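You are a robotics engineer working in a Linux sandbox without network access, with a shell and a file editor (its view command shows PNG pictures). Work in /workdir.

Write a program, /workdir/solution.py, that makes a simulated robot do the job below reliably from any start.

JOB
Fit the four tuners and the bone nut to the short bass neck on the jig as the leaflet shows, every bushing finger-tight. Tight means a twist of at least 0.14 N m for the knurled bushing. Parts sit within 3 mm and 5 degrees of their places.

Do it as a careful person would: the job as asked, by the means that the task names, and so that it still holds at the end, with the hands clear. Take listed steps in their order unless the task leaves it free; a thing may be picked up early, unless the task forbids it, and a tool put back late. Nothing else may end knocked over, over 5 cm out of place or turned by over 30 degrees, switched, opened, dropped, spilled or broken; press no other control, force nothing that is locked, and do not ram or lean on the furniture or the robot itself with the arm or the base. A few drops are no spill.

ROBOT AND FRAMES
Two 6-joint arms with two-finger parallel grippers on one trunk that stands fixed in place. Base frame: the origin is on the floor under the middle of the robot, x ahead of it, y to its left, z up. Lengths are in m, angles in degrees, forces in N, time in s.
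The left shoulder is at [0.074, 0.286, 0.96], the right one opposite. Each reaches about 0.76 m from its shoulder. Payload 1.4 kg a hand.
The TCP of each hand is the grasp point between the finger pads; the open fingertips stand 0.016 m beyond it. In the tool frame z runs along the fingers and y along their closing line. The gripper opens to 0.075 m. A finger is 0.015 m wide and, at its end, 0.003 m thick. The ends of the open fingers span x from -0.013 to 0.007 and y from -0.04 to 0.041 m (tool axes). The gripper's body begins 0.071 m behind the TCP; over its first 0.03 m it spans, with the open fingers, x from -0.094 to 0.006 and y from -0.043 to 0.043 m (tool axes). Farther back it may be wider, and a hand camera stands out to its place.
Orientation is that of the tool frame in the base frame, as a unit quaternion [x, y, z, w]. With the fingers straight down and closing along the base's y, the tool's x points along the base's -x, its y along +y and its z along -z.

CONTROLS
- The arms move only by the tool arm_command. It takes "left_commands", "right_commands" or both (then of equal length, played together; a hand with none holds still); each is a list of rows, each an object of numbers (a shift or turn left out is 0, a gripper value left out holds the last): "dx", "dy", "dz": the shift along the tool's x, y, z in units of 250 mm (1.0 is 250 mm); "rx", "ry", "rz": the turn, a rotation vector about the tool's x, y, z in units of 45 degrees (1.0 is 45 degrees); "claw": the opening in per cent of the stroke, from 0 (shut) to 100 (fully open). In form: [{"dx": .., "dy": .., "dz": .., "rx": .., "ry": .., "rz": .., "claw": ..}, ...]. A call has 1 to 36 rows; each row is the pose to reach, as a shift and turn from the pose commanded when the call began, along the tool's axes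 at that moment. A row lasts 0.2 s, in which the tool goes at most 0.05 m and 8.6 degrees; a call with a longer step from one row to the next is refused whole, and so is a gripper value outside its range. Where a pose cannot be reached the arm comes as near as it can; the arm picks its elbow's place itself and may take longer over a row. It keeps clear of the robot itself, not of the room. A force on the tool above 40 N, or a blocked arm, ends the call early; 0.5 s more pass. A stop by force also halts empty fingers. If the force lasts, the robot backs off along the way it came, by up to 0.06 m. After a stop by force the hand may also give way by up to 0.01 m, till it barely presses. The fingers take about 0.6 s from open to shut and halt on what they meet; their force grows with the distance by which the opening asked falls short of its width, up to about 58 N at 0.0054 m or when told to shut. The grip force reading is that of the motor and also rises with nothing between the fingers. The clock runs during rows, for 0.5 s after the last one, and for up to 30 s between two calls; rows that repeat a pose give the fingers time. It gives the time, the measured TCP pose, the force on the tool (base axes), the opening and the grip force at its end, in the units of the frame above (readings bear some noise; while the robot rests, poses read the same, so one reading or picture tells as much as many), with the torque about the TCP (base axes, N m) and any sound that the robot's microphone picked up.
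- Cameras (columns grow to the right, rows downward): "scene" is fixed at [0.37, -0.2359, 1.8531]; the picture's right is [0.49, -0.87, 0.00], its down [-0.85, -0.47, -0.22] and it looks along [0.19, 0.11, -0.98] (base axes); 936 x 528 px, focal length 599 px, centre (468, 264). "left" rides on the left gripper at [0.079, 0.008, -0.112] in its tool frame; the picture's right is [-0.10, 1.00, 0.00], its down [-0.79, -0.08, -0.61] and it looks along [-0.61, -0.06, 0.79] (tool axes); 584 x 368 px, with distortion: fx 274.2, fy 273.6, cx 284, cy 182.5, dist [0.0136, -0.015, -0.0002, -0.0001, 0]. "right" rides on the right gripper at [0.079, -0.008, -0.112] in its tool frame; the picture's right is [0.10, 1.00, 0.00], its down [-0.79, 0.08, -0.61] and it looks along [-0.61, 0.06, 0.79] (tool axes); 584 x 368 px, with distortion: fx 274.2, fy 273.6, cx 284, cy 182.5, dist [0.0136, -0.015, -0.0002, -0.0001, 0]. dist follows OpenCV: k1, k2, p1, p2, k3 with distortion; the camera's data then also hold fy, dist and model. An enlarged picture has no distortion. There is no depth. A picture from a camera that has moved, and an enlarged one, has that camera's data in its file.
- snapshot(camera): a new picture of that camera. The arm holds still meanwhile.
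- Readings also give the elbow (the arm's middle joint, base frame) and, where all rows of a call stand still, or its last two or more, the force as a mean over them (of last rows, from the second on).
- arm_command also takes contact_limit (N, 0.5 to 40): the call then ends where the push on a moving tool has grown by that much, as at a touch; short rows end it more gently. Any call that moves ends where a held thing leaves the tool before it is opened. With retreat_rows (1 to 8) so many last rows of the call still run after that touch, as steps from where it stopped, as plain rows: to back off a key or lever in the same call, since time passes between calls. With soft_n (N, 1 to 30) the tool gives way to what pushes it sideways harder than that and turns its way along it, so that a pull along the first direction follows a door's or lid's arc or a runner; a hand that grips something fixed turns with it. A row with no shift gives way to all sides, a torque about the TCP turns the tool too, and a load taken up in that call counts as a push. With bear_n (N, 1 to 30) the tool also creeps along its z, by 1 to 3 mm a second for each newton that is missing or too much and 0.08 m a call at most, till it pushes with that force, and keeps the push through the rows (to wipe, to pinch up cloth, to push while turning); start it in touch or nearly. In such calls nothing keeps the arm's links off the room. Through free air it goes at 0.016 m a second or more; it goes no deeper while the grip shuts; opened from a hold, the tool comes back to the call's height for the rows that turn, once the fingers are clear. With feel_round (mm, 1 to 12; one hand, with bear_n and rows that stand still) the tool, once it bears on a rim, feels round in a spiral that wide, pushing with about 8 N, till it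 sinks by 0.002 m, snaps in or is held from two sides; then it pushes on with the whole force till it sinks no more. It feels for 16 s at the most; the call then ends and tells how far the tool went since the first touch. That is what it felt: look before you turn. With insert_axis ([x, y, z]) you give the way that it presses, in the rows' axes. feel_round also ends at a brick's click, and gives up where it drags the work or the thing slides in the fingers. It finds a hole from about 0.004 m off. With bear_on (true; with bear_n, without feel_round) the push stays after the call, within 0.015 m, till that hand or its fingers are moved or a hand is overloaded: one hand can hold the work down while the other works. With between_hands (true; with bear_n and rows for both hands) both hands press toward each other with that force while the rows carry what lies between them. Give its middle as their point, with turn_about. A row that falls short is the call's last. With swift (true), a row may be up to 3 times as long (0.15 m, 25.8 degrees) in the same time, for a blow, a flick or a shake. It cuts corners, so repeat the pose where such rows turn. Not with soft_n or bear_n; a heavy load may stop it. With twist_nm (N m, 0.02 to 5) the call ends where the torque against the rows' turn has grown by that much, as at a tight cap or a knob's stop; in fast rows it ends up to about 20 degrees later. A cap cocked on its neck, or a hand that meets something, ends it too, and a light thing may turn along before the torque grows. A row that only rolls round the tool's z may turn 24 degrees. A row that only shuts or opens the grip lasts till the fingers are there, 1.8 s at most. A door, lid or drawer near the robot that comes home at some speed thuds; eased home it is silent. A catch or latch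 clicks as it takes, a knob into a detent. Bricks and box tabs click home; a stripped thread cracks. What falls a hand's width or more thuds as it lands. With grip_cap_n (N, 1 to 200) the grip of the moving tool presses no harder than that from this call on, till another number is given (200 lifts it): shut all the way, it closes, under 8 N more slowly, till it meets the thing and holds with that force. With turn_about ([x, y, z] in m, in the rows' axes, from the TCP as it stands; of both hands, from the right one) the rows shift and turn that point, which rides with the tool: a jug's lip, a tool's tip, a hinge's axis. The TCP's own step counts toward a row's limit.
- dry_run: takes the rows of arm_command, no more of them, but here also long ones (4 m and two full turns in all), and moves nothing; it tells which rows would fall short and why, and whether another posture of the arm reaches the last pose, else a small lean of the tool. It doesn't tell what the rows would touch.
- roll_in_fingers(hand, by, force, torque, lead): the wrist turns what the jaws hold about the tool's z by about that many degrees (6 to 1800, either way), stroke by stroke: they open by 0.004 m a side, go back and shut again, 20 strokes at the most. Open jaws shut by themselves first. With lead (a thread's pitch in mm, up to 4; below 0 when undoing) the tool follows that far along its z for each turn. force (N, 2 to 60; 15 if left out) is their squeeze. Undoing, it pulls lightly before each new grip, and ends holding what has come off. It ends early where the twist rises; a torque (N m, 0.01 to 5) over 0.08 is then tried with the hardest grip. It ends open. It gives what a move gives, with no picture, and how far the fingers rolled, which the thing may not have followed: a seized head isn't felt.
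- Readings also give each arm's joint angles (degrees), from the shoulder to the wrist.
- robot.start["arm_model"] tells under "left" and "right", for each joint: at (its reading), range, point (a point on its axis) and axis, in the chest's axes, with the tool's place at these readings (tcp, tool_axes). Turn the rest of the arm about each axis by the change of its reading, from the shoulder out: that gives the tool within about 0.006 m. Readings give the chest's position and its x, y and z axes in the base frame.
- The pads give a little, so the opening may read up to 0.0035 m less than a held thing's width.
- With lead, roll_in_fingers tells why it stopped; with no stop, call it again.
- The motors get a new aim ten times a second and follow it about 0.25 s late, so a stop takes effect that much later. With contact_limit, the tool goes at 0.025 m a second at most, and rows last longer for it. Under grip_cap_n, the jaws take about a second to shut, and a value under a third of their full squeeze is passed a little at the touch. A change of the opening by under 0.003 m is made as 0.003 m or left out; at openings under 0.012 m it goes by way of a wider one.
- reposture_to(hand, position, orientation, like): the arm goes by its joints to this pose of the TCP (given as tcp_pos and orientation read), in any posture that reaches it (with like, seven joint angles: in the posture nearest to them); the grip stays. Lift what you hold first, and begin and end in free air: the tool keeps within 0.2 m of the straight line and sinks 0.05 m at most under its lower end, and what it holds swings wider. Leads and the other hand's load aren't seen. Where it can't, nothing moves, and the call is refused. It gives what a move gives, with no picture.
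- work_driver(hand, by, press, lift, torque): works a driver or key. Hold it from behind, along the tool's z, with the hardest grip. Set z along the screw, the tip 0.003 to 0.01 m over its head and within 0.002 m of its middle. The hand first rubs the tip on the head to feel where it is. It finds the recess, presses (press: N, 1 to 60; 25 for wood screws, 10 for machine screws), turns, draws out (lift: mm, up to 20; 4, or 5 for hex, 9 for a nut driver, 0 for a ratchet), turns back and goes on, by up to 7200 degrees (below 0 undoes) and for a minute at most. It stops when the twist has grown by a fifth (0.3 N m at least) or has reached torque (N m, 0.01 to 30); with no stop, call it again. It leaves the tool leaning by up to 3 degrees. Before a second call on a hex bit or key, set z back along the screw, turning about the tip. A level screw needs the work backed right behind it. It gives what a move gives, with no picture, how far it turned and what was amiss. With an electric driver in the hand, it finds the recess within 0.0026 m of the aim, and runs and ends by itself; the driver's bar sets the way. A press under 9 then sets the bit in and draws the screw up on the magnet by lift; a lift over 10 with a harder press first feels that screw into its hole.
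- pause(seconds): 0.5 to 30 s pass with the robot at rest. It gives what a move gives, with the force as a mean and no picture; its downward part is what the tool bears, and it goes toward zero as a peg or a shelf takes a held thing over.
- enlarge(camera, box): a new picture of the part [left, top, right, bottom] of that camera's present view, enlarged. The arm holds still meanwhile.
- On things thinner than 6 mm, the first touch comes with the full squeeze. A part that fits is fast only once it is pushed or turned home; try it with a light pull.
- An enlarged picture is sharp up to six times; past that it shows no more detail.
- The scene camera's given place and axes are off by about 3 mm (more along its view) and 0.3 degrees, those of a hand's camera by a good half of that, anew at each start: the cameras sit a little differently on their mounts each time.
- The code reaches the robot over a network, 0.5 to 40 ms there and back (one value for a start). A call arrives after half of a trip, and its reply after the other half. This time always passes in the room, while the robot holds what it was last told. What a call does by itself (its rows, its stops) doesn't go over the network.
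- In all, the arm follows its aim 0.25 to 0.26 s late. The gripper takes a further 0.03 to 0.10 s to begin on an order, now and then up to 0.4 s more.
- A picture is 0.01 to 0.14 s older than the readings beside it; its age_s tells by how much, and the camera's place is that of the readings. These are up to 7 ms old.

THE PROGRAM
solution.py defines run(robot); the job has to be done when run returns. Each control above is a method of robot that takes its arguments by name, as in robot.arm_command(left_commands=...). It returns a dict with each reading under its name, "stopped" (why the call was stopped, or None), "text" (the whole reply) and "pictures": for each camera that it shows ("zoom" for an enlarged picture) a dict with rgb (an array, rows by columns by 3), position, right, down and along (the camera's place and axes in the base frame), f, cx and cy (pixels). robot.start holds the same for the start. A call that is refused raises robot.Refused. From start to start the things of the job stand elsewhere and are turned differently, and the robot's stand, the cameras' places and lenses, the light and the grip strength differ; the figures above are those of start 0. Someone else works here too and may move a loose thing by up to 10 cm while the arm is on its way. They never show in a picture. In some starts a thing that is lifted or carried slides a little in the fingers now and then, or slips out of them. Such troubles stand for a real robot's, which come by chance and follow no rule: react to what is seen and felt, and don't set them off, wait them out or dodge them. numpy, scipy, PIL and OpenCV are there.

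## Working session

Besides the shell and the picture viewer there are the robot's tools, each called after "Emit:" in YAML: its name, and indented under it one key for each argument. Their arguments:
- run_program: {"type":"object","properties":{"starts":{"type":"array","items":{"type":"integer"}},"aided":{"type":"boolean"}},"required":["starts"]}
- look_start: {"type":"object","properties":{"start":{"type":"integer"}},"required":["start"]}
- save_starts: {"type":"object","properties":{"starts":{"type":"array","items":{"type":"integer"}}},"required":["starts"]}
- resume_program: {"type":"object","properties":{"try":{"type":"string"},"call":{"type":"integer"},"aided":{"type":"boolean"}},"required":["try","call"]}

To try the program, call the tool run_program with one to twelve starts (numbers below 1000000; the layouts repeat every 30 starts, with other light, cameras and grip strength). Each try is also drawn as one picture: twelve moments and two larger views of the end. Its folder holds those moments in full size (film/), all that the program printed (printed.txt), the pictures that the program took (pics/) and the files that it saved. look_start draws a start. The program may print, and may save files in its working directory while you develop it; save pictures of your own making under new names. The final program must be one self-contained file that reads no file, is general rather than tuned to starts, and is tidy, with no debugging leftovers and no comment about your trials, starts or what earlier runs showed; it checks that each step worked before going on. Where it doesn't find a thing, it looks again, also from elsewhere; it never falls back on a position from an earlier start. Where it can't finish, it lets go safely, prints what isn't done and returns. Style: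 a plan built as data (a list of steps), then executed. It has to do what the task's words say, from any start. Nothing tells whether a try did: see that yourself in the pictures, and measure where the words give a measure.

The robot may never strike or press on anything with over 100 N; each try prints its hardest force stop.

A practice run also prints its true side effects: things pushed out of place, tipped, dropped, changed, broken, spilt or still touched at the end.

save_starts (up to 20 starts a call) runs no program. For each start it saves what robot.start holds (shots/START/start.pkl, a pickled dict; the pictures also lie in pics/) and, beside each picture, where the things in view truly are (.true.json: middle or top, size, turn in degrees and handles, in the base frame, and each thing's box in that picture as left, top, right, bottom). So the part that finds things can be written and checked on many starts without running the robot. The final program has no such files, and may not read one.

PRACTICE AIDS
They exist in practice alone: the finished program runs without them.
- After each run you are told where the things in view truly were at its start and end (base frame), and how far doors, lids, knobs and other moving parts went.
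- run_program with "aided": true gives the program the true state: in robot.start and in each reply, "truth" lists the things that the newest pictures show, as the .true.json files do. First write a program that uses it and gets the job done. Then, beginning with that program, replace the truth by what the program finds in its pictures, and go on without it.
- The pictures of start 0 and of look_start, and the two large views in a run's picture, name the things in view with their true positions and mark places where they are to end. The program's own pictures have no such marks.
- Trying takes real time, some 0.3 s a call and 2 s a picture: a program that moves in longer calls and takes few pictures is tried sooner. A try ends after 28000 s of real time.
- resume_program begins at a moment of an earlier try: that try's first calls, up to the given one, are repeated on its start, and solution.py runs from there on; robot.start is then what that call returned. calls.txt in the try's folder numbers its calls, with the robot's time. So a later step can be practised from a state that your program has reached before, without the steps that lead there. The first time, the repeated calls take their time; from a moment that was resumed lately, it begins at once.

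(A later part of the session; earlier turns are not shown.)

```bash
cd /workdir; ls; wc -l src/*; cat src/00_head* src/10_shapes* src/20_vision*
```

```text
dev
pics
runs
shots
solution.py
src
start0
   93 src/00_head.py
  243 src/10_shapes.py
  263 src/20_vision.py
  369 src/30_arm.py
  268 src/40_cell.py
  164 src/50_grips.py
  251 src/60_moves.py
  125 src/65_neck.py
  148 src/70_rings.py
   56 src/90_plan.py
 1980 total
"""Fits four tuners, their washers and bushings, and the bone nut to a bass neck on its jig.

The parts are found by laying edge models over the pictures.  The same models tell where the
hands truly are, and a filter learns from this how the arms depart from their readings.
The jig stands too far off for an upright hand, so the hands work leaning forward.
"""
import collections
import contextlib
import dataclasses
import functools
import itertools

import cv2
import numpy as np
from scipy.spatial import ConvexHull, cKDTree
from scipy.spatial.transform import Rotation

MM = 0.001
DEG = np.pi / 180
BENCH = 0.74


class Setback(Exception):
    """A step did not do what it should."""


class Halt(Setback):
    """A move was ended early."""


# ---------------------------------------------------------------- poses (4 x 4 matrices)

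def shift(x=0.0, y=0.0, z=0.0):
    pose = np.eye(4)
    pose[:3, 3] = x, y, z
    return pose


def turn(axis, degrees):
    i, j = {"x": (1, 2), "y": (2, 0), "z": (0, 1)}[axis]
    pose = np.eye(4)
    pose[i, i] = pose[j, j] = np.cos(degrees * DEG)
    pose[j, i] = np.sin(degrees * DEG)
    pose[i, j] = -pose[j, i]
    return pose


def inverse(pose):
    out = np.eye(4)
    out[:3, :3] = pose[:3, :3].T
    out[:3, 3] = -pose[:3, :3].T @ pose[:3, 3]
    return out


def apply(pose, points):
    return np.asarray(points, float) @ pose[:3, :3].T + pose[:3, 3]


def motion(twist, pivot):
    """The move that turns by twist[3:] about the pivot and shifts by twist[:3]; one for each twist."""
    pose = np.tile(np.eye(4), twist.shape[:-1] + (1, 1))
    pose[..., :3, :3] = Rotation.from_rotvec(twist[..., 3:]).as_matrix()
    pose[..., :3, 3] = twist[..., :3] + pivot - pose[..., :3, :3] @ pivot
    return pose


def gap(pose, other):
    """The shift and the rotation vector, in base axes, that lead from other to pose."""
    spin = Rotation.from_matrix(pose[:3, :3] @ other[:3, :3].T).as_rotvec()
    return np.r_[pose[:3, 3] - other[:3, 3], spin]


def heading(pose):
    return np.arctan2(pose[1, 0], pose[0, 0]) / DEG


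def slant(pose):
    return np.arccos(np.clip(pose[2, 2], -1, 1)) / DEG


def wrap(degrees, period=360):
    return (degrees + period / 2) % period - period / 2


def standing(x, y, yaw=0.0, height=0.0):
    return shift(x, y, BENCH + height) @ turn("z", yaw)


def spread(xy, z, tilt, yaw):
    """Standard deviations of a pose, from millimetres and degrees."""
    return np.array([xy * MM, xy * MM, z * MM, tilt * DEG, tilt * DEG, yaw * DEG]) + 1e-7


# ---------------------------------------------------------------- shapes (in mm)

WALL, WOOD, CHERRY, CORK = (150, 135, 105), (175, 143, 97), (170, 110, 60), (160, 110, 62)
MAPLE, ROSEWOOD, WALNUT = (212, 160, 66), (62, 50, 50), (95, 62, 48)
BLACK, GRAPHITE, SLATE, SHADOW = (28, 28, 28), (35, 35, 35), (55, 58, 60), (55, 35, 18)
BONE, STEEL, BRASS, BRONZE, MIRROR = (240, 235, 212), (185, 178, 162), (235, 190, 50), (150, 95, 20), None


class Solid:
    """A convex piece of a thing: its face planes, its edges, points on its skin and its colour.

    traced tells which edges are looked for in pictures: "all", "upper" or "none".
    """

    def __init__(self, corners, colour, traced="all"):
        corners = np.asarray(corners, float) * MM
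        hull = ConvexHull(corners)
        self.planes, face = np.unique(np.round(hull.equations, 7), axis=0, return_inverse=True)
        self.corners, self.colour = corners[hull.vertices], colour
        self.triangles = corners[hull.simplices]
        ends, faces = [], []
        for i, simplex in enumerate(hull.simplices):
            for k, j in enumerate(hull.neighbors[i]):
                underneath = min(self.planes[face[i], 2], self.planes[face[j], 2]) < -0.9
                wanted = traced == "all" or (traced == "upper" and not underneath)
                if i < j and face[i] != face[j] and wanted:
                    a, b = corners[np.delete(simplex, k)]
                    cuts = np.linspace(a, b, int(np.linalg.norm(b - a) / 0.02) + 2)
                    ends += zip(cuts, cuts[1:])
                    faces += [(face[i], face[j])] * (len(cuts) - 1)
        self.ends, self.faces = np.reshape(ends, (-1, 2, 3)), np.array(faces, int).reshape(-1, 2)
        normals = self.planes[self.faces, :3]
        self.sharp = (normals[:, 0] * normals[:, 1]).sum(1) < 0.5

    @functools.lru_cache(None)
    def skin(self, spacing):
        points = [self.corners]
        for triangle in self.triangles:
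            tip = np.linalg.norm(np.roll(triangle, 1, 0) - np.roll(triangle, -1, 0), axis=1).argmin()
            a, b, c = np.roll(triangle, -tip, 0)
            length = max(np.linalg.norm(b - a), np.linalg.norm(c - a))
            for share in np.linspace(0, 1, int(length / spacing) + 2)[1:]:
                count = int(share * np.linalg.norm(c - b) / spacing) + 2
                points.append(np.linspace(a + share * (b - a), a + share * (c - a), count))
        points = np.concatenate(points)
        return points[np.unique(np.round(points / (0.7 * spacing)), axis=0, return_index=True)[1]]


def prism(outline, low, high, colour, traced="all"):
    return Solid([(x, y, z) for x, y in outline for z in (low, high)], colour, traced)


def box(xs, ys, zs, colour, traced="all"):
    return Solid(list(itertools.product(xs, ys, zs)), colour, traced)


def lathe(profile, colour, x=0.0, y=0.0, sides=24, traced="all"):
    """A round piece with an upright axis, from (diameter, height) pairs."""
    angles = np.arange(sides) * 2 * np.pi / sides
    return Solid([(x + d / 2 * np.cos(a), y + d / 2 * np.sin(a), z)
                  for d, z in profile for a in angles], colour, traced)


def spot(diameter, z, colour, x=0.0, y=0.0, sides=24):
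    return lathe([(diameter, z), (diameter, z + 0.06)], colour, x, y, sides)


PITCH = 45.0
BOARD, RIM, CORK_TOP = 18.0, 25.0, 24.0
CASE, THREAD_TOP, POST_TOP = 14.0, 38.0, 52.0
HEAD_BACK, HEAD_FACE, SLOT_FLOOR, FRETBOARD = 8.0, 22.0, 24.0, 29.0
NECK_AXIS, SLOT, NECK_END = -12.0, -180.0, -554.5
RIDGE, SEAT_PITCH, WASHER_THICK, BUSHING_HIGH, NUT_HIGH = 15.0, 48.0, 2.0, 9.0, 10.5


def half_width(y):
    return 19.0 + 9.0 * (y - SLOT) / (NECK_END - SLOT)


def jig_shape():
    """The origin is on the bench under the first pocket; the pockets follow along -y."""
    solids = [box((-52.2, 62.6), (40.0, -569.2), (0, BOARD), CHERRY),
              box((-47.0, 23.0), (-490.0, -549.5), (BOARD, CORK_TOP), CORK)]
    for x, y in itertools.product((-40.7, 50.6), (28.1, -560.3)):
        solids.append(lathe([(7.4, BOARD), (4.4, BOARD + 1.5)], STEEL, x, y, 12))
    for y in -PITCH * np.arange(4):
        high = (BOARD, RIM)
        solids.append(box((-19.5, -16.0), (y - 17.4, y + 17.4), high, SLATE))
        for side in (-1, 1):
            solids.append(box((-19.5, 19.5), (y + side * 13.5, y + side * 17.4), high, SLATE))
            solids.append(box((16.0, 19.5), (y + side * 5.5, y + side * 17.4), high, SLATE))
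    return solids


def neck_shape():
    """The origin is under the first hole, level with the back of the heel."""
    def strip(start, end):
        return [(NECK_AXIS + side * half_width(y), y) for y in (start, end) for side in (-1, 1)]

    head = [(17.8, 23.8), (13.8, 27.8), (-15.9, 27.8), (-46.0, -9.9), (-52.0, -124.8),
            (-31.0, -172.0), (7.0, -172.0), (17.8, -150.0)]
    back = [(NECK_AXIS + half_width(y) * np.cos(a), y, SLOT_FLOOR - 22 * np.sin(a))
            for y in (-172.0, -470.0) for a in np.linspace(0, np.pi, 9)]
    solids = [prism(head, HEAD_BACK, HEAD_FACE, MAPLE, "upper"),
              prism(strip(SLOT - 3, NECK_END), SLOT_FLOOR, FRETBOARD, ROSEWOOD),
              prism(strip(SLOT + 3, SLOT + 8), SLOT_FLOOR, FRETBOARD, ROSEWOOD),
              Solid(back, MAPLE, "none"),
              prism(strip(-470.0, NECK_END), 0, SLOT_FLOOR, MAPLE, "none")]
    solids += [spot(13.0, HEAD_FACE, SHADOW, 0, -PITCH * i) for i in range(4)]
    frets = SLOT - 583.2 * (1 - 0.5 ** (np.arange(18) / 12))
    solids += [spot(5.5, FRETBOARD, BONE, NECK_AXIS, frets[i - 1:i + 1].mean(), 12)
               for i in (3, 5, 7, 9, 12, 15, 17)]
    return solids


def tuner_shape(dull, key_colour):
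    """The origin is under the post; the key points along x.  The lid shines, but for a dull margin."""
    def rounded(*corners):
        return [(sx * (15.0 - a), sy * (12.9 - b), z) for sx in (-1, 1) for sy in (-1, 1) for a, b, z in corners]

    key = [(x, side * y) for x, y in ((30.6, 5.9), (44.3, 14.7), (55.0, 9.8)) for side in (-1, 1)]
    return [Solid(rounded((2, 2, 0), (0, 2, 2), (2, 0, 2), (0, 2, CASE - 1.3), (2, 0, CASE - 1.3)), MIRROR),
            Solid(rounded((dull, 2, CASE - 1.3), (2, dull, CASE - 1.3), (2, 2, CASE)), (225, 222, 212)),
            Solid(rounded(*[(a, b, CASE - z) for a, b in ((-0.05, 2), (2, -0.05)) for z in (1.3, 3.5)]), STEEL, "none"),
            prism(key, 8.2, 11.7, key_colour, "upper"), box((15, 31), (-2.2, 2.2), (7.8, 12), STEEL, "none"),
            lathe([(11.8, CASE), (11.8, THREAD_TOP - 1.5), (9, THREAD_TOP)], MIRROR),
            lathe([(9, THREAD_TOP), (9, POST_TOP - 2.5), (6.2, POST_TOP)], MIRROR),
            spot(6.2, POST_TOP, STEEL, sides=16)]


def rest_shape():
    """The origin is on the bench under the first washer; the others follow along -y."""
    return [box((-21.8, 21.8), (24.5, -224.5), (0, 6), WALNUT),
            box((-3, 3), (21, -165), (6, RIDGE), WALNUT, "none"),
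            box((-7, 7), (-186, -210), (6, 11), WALNUT, "none")]


def surroundings_shape():
    """What the hands keep out of, in the jig's frame: the leaflet behind it and the next workplace."""
    return [box((85, 400), (-1500, 600), (0, 250), WALL, "none"),
            box((-160, 400), (-1500, -940), (0, 200), WALL, "none"),
            box((-178, -106), (-896, -824), (0, 26), WALL, "none"),
            lathe([(48, 0), (48, 105)], WALL, -142, -860, 12, "none")]


def ring_shape(outer, high, colour):
    return [lathe([(outer - 1.6, 0), (outer, 0.8), (outer, high - 0.6), (outer - 1, high - 0.1)], colour, sides=32)]


def finger_shape(side):
    """In tool axes, with the pad at y = 0; from its end back to the slide."""
    sections = [[(x, side * y, z) for x in (back, 6.0) for y in (0, thick)]
                for back, thick, z in ((-5.9, 2.9, 14.3), (-26.2, 7.5, -12.3), (-50.0, 26.1, -58.2))]
    return [Solid(sections[0] + sections[1], BLACK), Solid(sections[1] + sections[2], BLACK)]


SHAPES = {
    "jig": jig_shape(),
    "neck": neck_shape(),
    "tuner": tuner_shape(0.1, STEEL),
    "tuner from above": tuner_shape(1.7, MIRROR),
    "rest": rest_shape(),
    "washer": ring_shape(24, WASHER_THICK, GRAPHITE) + [spot(13.3, WASHER_THICK, WALNUT)],
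    "bushing": ring_shape(20.3, BUSHING_HIGH, BRONZE) + [spot(19.8, BUSHING_HIGH - 0.1, BRASS),
                                                         spot(13.6, BUSHING_HIGH, (85, 62, 35))],
    "nut": [box((-19, 19), (-2.4, 2.4), (0, NUT_HIGH), BONE)],
    "bench": [box((-500, 700), (-1500, 1500), (-30, 0), WOOD, "none")],
    "surroundings": surroundings_shape(),
    "finger+": finger_shape(1),
    "finger-": finger_shape(-1),
    "palm": [box((-94, 6), (-48, 48), (-101, -58), BLACK, "none"),
             box((-76, -12), (-32, 32), (-200, -101), BLACK, "none")],
    "camera": [box((62, 96), (-25, 25), (-132, -100), BLACK, "none"),
               box((-12, 70), (-6, 6), (-135, -112), BLACK, "none")],
}


class Thing:
    """A shape at a pose."""

    def __init__(self, kind, pose):
        self.kind, self.pose, self.solids = kind, pose, SHAPES[kind]

    @property
    def place(self):
        return self.pose[:3, 3]

    def moved(self, move):
        return Thing(self.kind, move @ self.pose)

    def skin(self, spacing=0.004):
        return apply(self.pose, np.concatenate([solid.skin(spacing) for solid in self.solids]))


GROUND = Thing("bench", standing(0.6, 0))


def hand_parts(pose, width):
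    return [Thing("finger+", pose @ shift(y=width / 2)), Thing("finger-", pose @ shift(y=-width / 2)),
            Thing("palm", pose)]


@functools.lru_cache(None)
def hand_skin(width):
    parts = hand_parts(np.eye(4), width) + [Thing("camera", np.eye(4))]
    return np.concatenate([part.skin(0.003 if "finger" in part.kind else 0.008) for part in parts])


class Relief:
    """How high the things stand over each square millimetre of the bench, with a margin round them."""

    CORNER, SIZE = np.array([0.0, -0.9]), np.array([1000, 1800])

    def __init__(self, things, margin):
        heights = np.zeros(self.SIZE, np.float32)
        solids = [apply(thing.pose, solid.corners) for thing in things for solid in thing.solids]
        for corners in sorted(solids, key=lambda corners: corners[:, 2].max()):
            outline = cv2.convexHull(self.cells(corners)[:, ::-1].copy())
            cv2.fillConvexPoly(heights, outline, float(corners[:, 2].max() - BENCH))
        disc = cv2.getStructuringElement(cv2.MORPH_ELLIPSE, (2 * round(margin / MM) + 1,) * 2)
        self.heights = cv2.dilate(heights, disc)

    def cells(self, points):
        return np.clip(np.round((points[:, :2] - self.CORNER) / MM), 0, self.SIZE - 1).astype(np.int32)

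    def under(self, points):
        return BENCH + self.heights[tuple(self.cells(points).T)].astype(float)

    def headroom(self, points):
        return (points[:, 2] - self.under(points)).min()

    def lay(self, thing):
        """The pose in which a thing with a flat base comes to rest at its place, level or leaning."""
        pose = standing(*thing.place[:2], heading(thing.pose))
        base = Thing(thing.kind, pose).skin(0.002)
        base = base[base[:, 2] < BENCH + MM]
        props = np.c_[base[:, :2] - pose[:2, 3], self.under(base) - BENCH]
        planes = ConvexHull(np.vstack([props, (0, 0, -1)])).equations
        plane = min(planes[planes[:, 2] > 0.01], key=lambda plane: -plane[3] / plane[2])
        tilt = np.cross((0, 0, 1), plane[:3]) / np.sinc(np.arccos(min(plane[2], 1)) / np.pi)
        return motion(np.r_[0, 0, -plane[3] / plane[2], tilt], pose[:3, 3]) @ pose


# ---------------------------------------------------------------- laying shapes over pictures

class View:
    """A picture with its camera; the pose's axes are the picture's right, down and along."""

    def __init__(self, picture):
        self.rgb = np.ascontiguousarray(picture["rgb"], np.uint8)
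        self.size = np.array(self.rgb.shape[1::-1])
        self.focal = np.array([picture["f"], picture.get("fy", picture["f"])], float)
        self.centre = np.array([picture["cx"], picture["cy"]], float)
        self.bend = np.asarray(picture.get("dist", (0, 0)), float)[:2]
        self.pose = np.eye(4)
        axes = np.stack([picture["right"], picture["down"], picture["along"]], 1)
        self.pose[:3, :3] = Rotation.from_matrix(axes).as_matrix()
        self.pose[:3, 3] = picture["position"]
        self.blurred = {}

    def swell(self, flat):
        r2 = np.minimum((flat ** 2).sum(-1, keepdims=True), 2.0)
        return 1 + r2 * (self.bend[0] + r2 * self.bend[1])

    def depth(self, points):
        return (points - self.pose[:3, 3]) @ self.pose[:3, 2]

    def project(self, points):
        local = (np.asarray(points, float) - self.pose[:3, 3]) @ self.pose[:3, :3]
        flat = local[..., :2] / np.maximum(local[..., 2:], 1e-3)
        return flat * self.swell(flat) * self.focal + self.centre

    def rays(self, pixels):
        flat = (np.asarray(pixels, float) - self.centre) / self.focal
        flat = flat / self.swell(flat / self.swell(flat))
        return flat @ self.pose[:3, :2].T + self.pose[:3, 2]

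    def shows(self, pixels, border=0):
        return ((pixels > border) & (pixels < self.size - border)).all(-1)

    def gain(self):
        """The factors that bring the bench top, which most of the work area shows, to its own colour."""
        level = np.stack(np.meshgrid(np.linspace(0.4, 0.8, 40), np.linspace(-0.5, 0.4, 80), BENCH), -1)
        pixels = self.project(level.reshape(-1, 3))
        seen = self.colours(pixels[None], 2.0)[0, self.shows(pixels)]
        return np.float32(WOOD) / np.median(seen, axis=0).clip(20) if len(seen) else 1.0

    def colours(self, pixels, blur):
        if blur not in self.blurred:
            self.blurred[blur] = cv2.GaussianBlur(self.rgb, (0, 0), blur)
        return cv2.remap(self.blurred[blur], (pixels - 0.5).astype(np.float32), None,
                         cv2.INTER_LINEAR, borderMode=cv2.BORDER_REPLICATE).astype(np.float32)


def cast(view, things, pixels):
    """What each pixel should show: its depth, the solid's number and its colour (nan: a mirror)."""
    rays = view.rays(pixels)
    depth, owner = np.full(len(rays), 9.0), np.full(len(rays), -1)
    colour = np.tile(np.array(WALL, float), (len(rays), 1))
    number = -1
    for thing in things:
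        eye, local = apply(inverse(thing.pose), view.pose[:3, 3]), rays @ thing.pose[:3, :3]
        for solid in thing.solids:
            number += 1
            corners = apply(thing.pose, solid.corners)
            ahead = view.depth(corners) > 0.01
            if not ahead.any():
                continue
            near = np.arange(len(rays))
            if ahead.all():
                outline = view.project(corners)
                near = near[((pixels > outline.min(0) - 2) & (pixels < outline.max(0) + 2)).all(1)]
            if not len(near):
                continue
            slope = local[near] @ solid.planes[:, :3].T + 1e-12
            meets = -(solid.planes[:, :3] @ eye + solid.planes[:, 3]) / slope
            entries = np.where(slope < 0, meets, -9.0)
            face, entry = entries.argmax(1), entries.max(1)
            hit = (entry < np.where(slope > 0, meets, 9.0).min(1)) & (entry > 0) & (entry < depth[near])
            upward = solid.planes[face[hit], :3] @ thing.pose[2, :3]
            near = near[hit]
            depth[near], owner[near] = entry[hit], number
            shade = (0.65 + 0.35 * upward)[:, None]
            colour[near] = shade * solid.colour if solid.colour else np.nan
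    return depth, owner, colour


class Edges:
    """Points on the visible edges of some things, with the change of colour expected at each."""

    def __init__(self, view, things, others, spacing=4.0):
        ends, owners, number = [np.zeros((0, 2, 3))], [np.zeros((0, 2), int)], -1
        for k, thing in enumerate(things):
            eye = apply(inverse(thing.pose), view.pose[:3, 3])
            for solid in thing.solids:
                number += 1
                if len(solid.ends):
                    front = (solid.planes[:, :3] @ eye + solid.planes[:, 3] > 0)[solid.faces].sum(1)
                    seen = (front == 1) | ((front == 2) & solid.sharp)
                    ends.append(apply(thing.pose, solid.ends[seen]))
                    owners.append(np.tile([number, k], (seen.sum(), 1)))
        ends, owners = np.concatenate(ends), np.concatenate(owners)
        pixels = view.project(ends)
        keep = (view.depth(ends) > 0.02).all(1) & view.shows(pixels.mean(1), -0.3 * view.size[0])
        ends, owners, run = ends[keep], owners[keep], pixels[keep, 1] - pixels[keep, 0]
        lengths = np.linalg.norm(run, axis=1) + 1e-9
        marks = np.arange(spacing / 2, lengths.sum(), max(spacing, lengths.sum() / 2500))
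        piece = np.searchsorted(lengths.cumsum(), marks)
        share = (lengths.cumsum()[piece] - marks) / lengths[piece]
        points = ends[piece, 1] + share[:, None] * (ends[piece, 0] - ends[piece, 1])
        normals = (run[piece] / lengths[piece, None])[:, ::-1] * [1, -1]
        pixels = view.project(points)
        sides = np.concatenate([pixels + 1.2 * normals, pixels - 1.2 * normals])
        depth, owner, colour = (np.array(np.split(a, 2)) for a in cast(view, things + others, sides))
        own, mirror = owner == owners[piece, 0], np.isnan(colour[..., 0]).any(0)
        hidden = (~own & (depth < view.depth(points) - 0.004 - 3 * view.depth(points) ** 2
                          / view.focal[0] / np.abs(view.pose[2, 3] - points[:, 2]).clip(0.02))).any(0)
        contrast = np.nan_to_num(colour[0] - colour[1])
        strength = np.linalg.norm(contrast, axis=1)
        keep = (view.shows(pixels, 4) & own.any(0) & ~hidden
                & np.where(mirror, ~np.isnan(colour[..., 0]).all(0), strength > 25))
        self.view, self.points, self.normals = view, points[keep], normals[keep]
        self.contrast = (contrast / (strength[:, None] + 1e-9))[keep]
        self.mirror, self.thing = mirror[keep], owners[piece, 1][keep]

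    def response(self, change):
        """How well changes of colour (edges by trials by 3) match what is expected, 0 to 1."""
        signed = np.einsum("ijk,ik->ij", change, self.contrast)
        value = np.where(self.mirror[:, None], 0.7 * np.linalg.norm(change, axis=2), signed)
        return value.clip(0) / (np.abs(value) + 12)

    def scores(self, moves, blur):
        """The mean match of the edges after each of the moves."""
        scores = []
        for some in np.array_split(moves, len(moves) // 400 + 1):
            points = np.einsum("kab,ib->ika", some[:, :3, :3], self.points) + some[:, :3, 3]
            pixels, step = self.view.project(points), blur * self.normals[:, None]
            change = self.view.colours(pixels + step, blur) - self.view.colours(pixels - step, blur)
            scores.append((self.response(0.5 * change) * self.view.shows(pixels)).mean(0))
        return np.concatenate(scores)

    def offsets(self, move, reach):
        """How far along its normal each edge is found, and how clearly."""
        steps = np.arange(-reach - 2, reach + 2.01, 0.5)
        pixels = self.view.project(apply(move, self.points))[:, None] + steps[:, None] * self.normals[:, None]
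        along = 1.5 * self.normals[:, None, ::-1] * [1, -1]
        profile = sum(self.view.colours(pixels + k * along, 0.7) for k in (-1, 0, 1)) / 3
        match, steps = self.response((profile[:, 3:] - profile[:, :-3]) / 1.5), steps[:-3] + 0.75
        left, middle, right = match[:, :-2], match[:, 1:-1], match[:, 2:]
        peaks = np.where((middle >= left) & (middle > right), middle, 0)
        best = (peaks * np.exp(-0.5 * (steps[1:-1] / reach) ** 2)).argmax(1)
        a, b, c = (m[np.arange(len(best)), best] for m in (left, middle, right))
        found = steps[1:-1][best] + 0.25 * ((a - c) / np.minimum(a - 2 * b + c, -1e-6)).clip(-2, 2)
        return found, (2.5 * peaks[np.arange(len(best)), best] - 0.25).clip(0, 1)

    def jacobian(self, move, pivot):
        points = apply(move, self.points)
        here = self.view.project(points)
        slope = np.stack([((self.view.project(points + 1e-5 * axis) - here) * self.normals).sum(1)
                          for axis in np.eye(3)], 1) / 1e-5
        return np.hstack([slope, np.cross(points - pivot, slope)])


class Fit:
    """The move that lays some things over pictures of them, and how well it does.

    sigma holds the move to what is likely; information is what the pictures tell about it,
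    and quality the share of the expected edges that is seen.
    """

    def __init__(self, views, things, others, pivot, sigma, reaches=(6, 3, 1.5), start=None):
        self.move = np.eye(4) if start is None else start
        self.information, self.quality, self.count = np.zeros((6, 6)), 0.0, 0
        self.shares = np.zeros((2, len(things)))
        prior = np.diag(np.asarray(sigma) ** -2.0) if np.ndim(sigma) == 1 else np.linalg.inv(sigma)
        for reach in reaches:
            moved = [thing.moved(self.move) for thing in things]
            sets = [e for e in (Edges(view, moved, others) for view in views) if len(e.points)]
            if not sets:
                return
            base = inverse(self.move)
            for _ in range(3):
                since, centre = self.move @ base, apply(self.move, pivot)
                found, clear = map(np.concatenate, zip(*(e.offsets(since, reach) for e in sets)))
                jacobian = np.concatenate([e.jacobian(since, centre) for e in sets])
                so_far, step = gap(self.move @ shift(*pivot), shift(*pivot)), np.zeros(6)
                for width in (reach, 0.6 * reach, 0.4 * reach + 0.2):
                    weight = clear / (1 + ((found - jacobian @ step) / width) ** 2) ** 2
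                    self.information = jacobian.T @ (jacobian * weight[:, None]) / (2 + reach) ** 2
                    pull = jacobian.T @ (weight * found) / (2 + reach) ** 2
                    step = np.linalg.solve(self.information + prior, pull - prior @ so_far)
                self.move = motion(step, centre) @ self.move
        seen = clear * np.exp(-0.5 * ((found - jacobian @ step) / 1.2) ** 2)
        owner = np.concatenate([e.thing for e in sets])
        self.shares = np.array([np.bincount(owner, w, len(things)) for w in (seen, None)])
        self.quality, self.count = seen.mean(), len(seen)


def best_fit(views, things, others, pivot, sigma, moves, blur=2.0, tries=3):
    """Tries the moves on the views and refines the best few that differ."""
    counts = {view: len(Edges(view, things, others).points) for view in views}
    sets = [Edges(view, things, others, 4.0 * max(1, count / 250)) for view, count in counts.items() if count >= 10]
    if not sets:
        return Fit(views, things, others, pivot, sigma)
    scores, fits = sum(edges.scores(moves, blur) for edges in sets), []
    probes = sets[-1].points[::len(sets[-1].points) // 6 + 1]
    places = sets[-1].view.project(np.einsum("kab,ib->kia", moves[:, :3, :3], probes) + moves[:, None, :3, 3])
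    for _ in range(tries):
        best = scores.argmax()
        if fits and scores[best] < 0.75 * top:
            break
        top = top if fits else scores[best]
        fits.append(Fit(views, things, others, pivot, sigma, (3 * blur, 2 * blur, 3, 1.5), moves[best]))
        scores[np.linalg.norm(places - places[best], axis=2).mean(1) < 3 * blur] = -1
    most = max(fit.count for fit in fits) + 1
    return max(fits, key=lambda fit: fit.quality * min(1, fit.count / most / 0.7))


def grid(pivot, axes, spans, steps):
    """Moves along and about the given axes: spans and steps hold three shifts and three turns."""
    ranges = [np.arange(-round(span / step), round(span / step) + 1) * step if span else [0.0]
              for span, step in zip(spans, steps)]
    twists = np.stack(np.meshgrid(*ranges), -1).reshape(-1, 2, 3) @ axes.T
    return motion(twists.reshape(-1, 6), pivot)


def scatter(pivot, sigma, count=600):
    """Moves of a likely size, the first of them none at all."""
    sizes = np.linspace(0, 2, count)[:, None] ** 0.5
    return motion(np.random.default_rng(0).normal(size=(count, 6)) * sigma * sizes, pivot)


def slopes(picture, hue, low, high):
    """Which way a map grows in that hue between two levels, with strong edges counting alike."""
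    grey = np.clip((picture @ np.float32(hue) - low) / (high - low), 0.1, 0.9).astype(np.float32)
    slope = np.stack(np.gradient(cv2.GaussianBlur(grey, (0, 0), 1.2)), -1)
    return slope / (np.linalg.norm(slope, axis=2, keepdims=True) + 0.15)


def likely_poses(view, model, top, yaws, region, ground, hue=None, step=0.0015):
    """Where and how turned a thing, lying as the model does on a ground of that colour, best matches the picture."""
    corners = apply(model.pose, np.concatenate([solid.corners for solid in model.solids]))
    radius = int(min(np.linalg.norm(corners[:, :2], axis=1).max(), 0.2) / step) + 4
    size = (np.subtract(region[1], region[0]) / step).astype(int) + 1
    x, y = np.meshgrid(*(region[0][i] + step * np.arange(-radius, size[i] + radius) for i in (0, 1)),
                       indexing="ij")
    level = np.stack([x, y, np.full_like(x, model.place[2] + top * MM)], -1)
    shown = view.shows(view.project(level), 2) & (view.depth(level) > 0.02)
    eye = View({"rgb": np.zeros((2 * radius + 1,) * 2 + (3,)), "f": 5 / step, "cx": radius, "cy": radius,
                "position": (0, 0, level[0, 0, 2] + 5), "right": (0, 1, 0), "down": (1, 0, 0),
                "along": (0, 0, -1)})
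    _, owner, drawn = cast(eye, [model], np.indices(eye.size).T.reshape(-1, 2))
    drawn = np.where(owner[:, None] < 0, ground, np.where(np.isnan(drawn), STEEL, drawn))
    hue = (drawn - ground).mean(0) if hue is None else hue
    drawn = drawn.reshape(eye.rgb.shape).astype(np.float32)
    low, high = np.dot(ground, hue), (drawn @ hue).max()
    field = slopes(view.colours(view.project(level), 0.7) * view.gain(), hue, low, high) * shown[..., None]
    best, best_yaw = np.full(size, -1.0), np.zeros(size)
    for yaw in yaws:
        spin = cv2.getRotationMatrix2D((radius, radius), float(yaw), 1)
        pattern = slopes(cv2.warpAffine(drawn, spin, drawn.shape[:2], borderValue=ground), hue, low, high)
        score = cv2.matchTemplate(field, pattern, cv2.TM_CCORR) / (pattern ** 2).sum()
        best_yaw[score > best], best = yaw, np.maximum(score, best)
    peaks = np.argwhere((best >= cv2.dilate(best, np.ones((9, 9)))) & (best > 0.25))
    return [(shift(*(region[0] + step * peak)) @ turn("z", best_yaw[tuple(peak)]) @ model.pose,
             best[tuple(peak)]) for peak in peaks[np.argsort(-best[tuple(peaks.T)])]]
```

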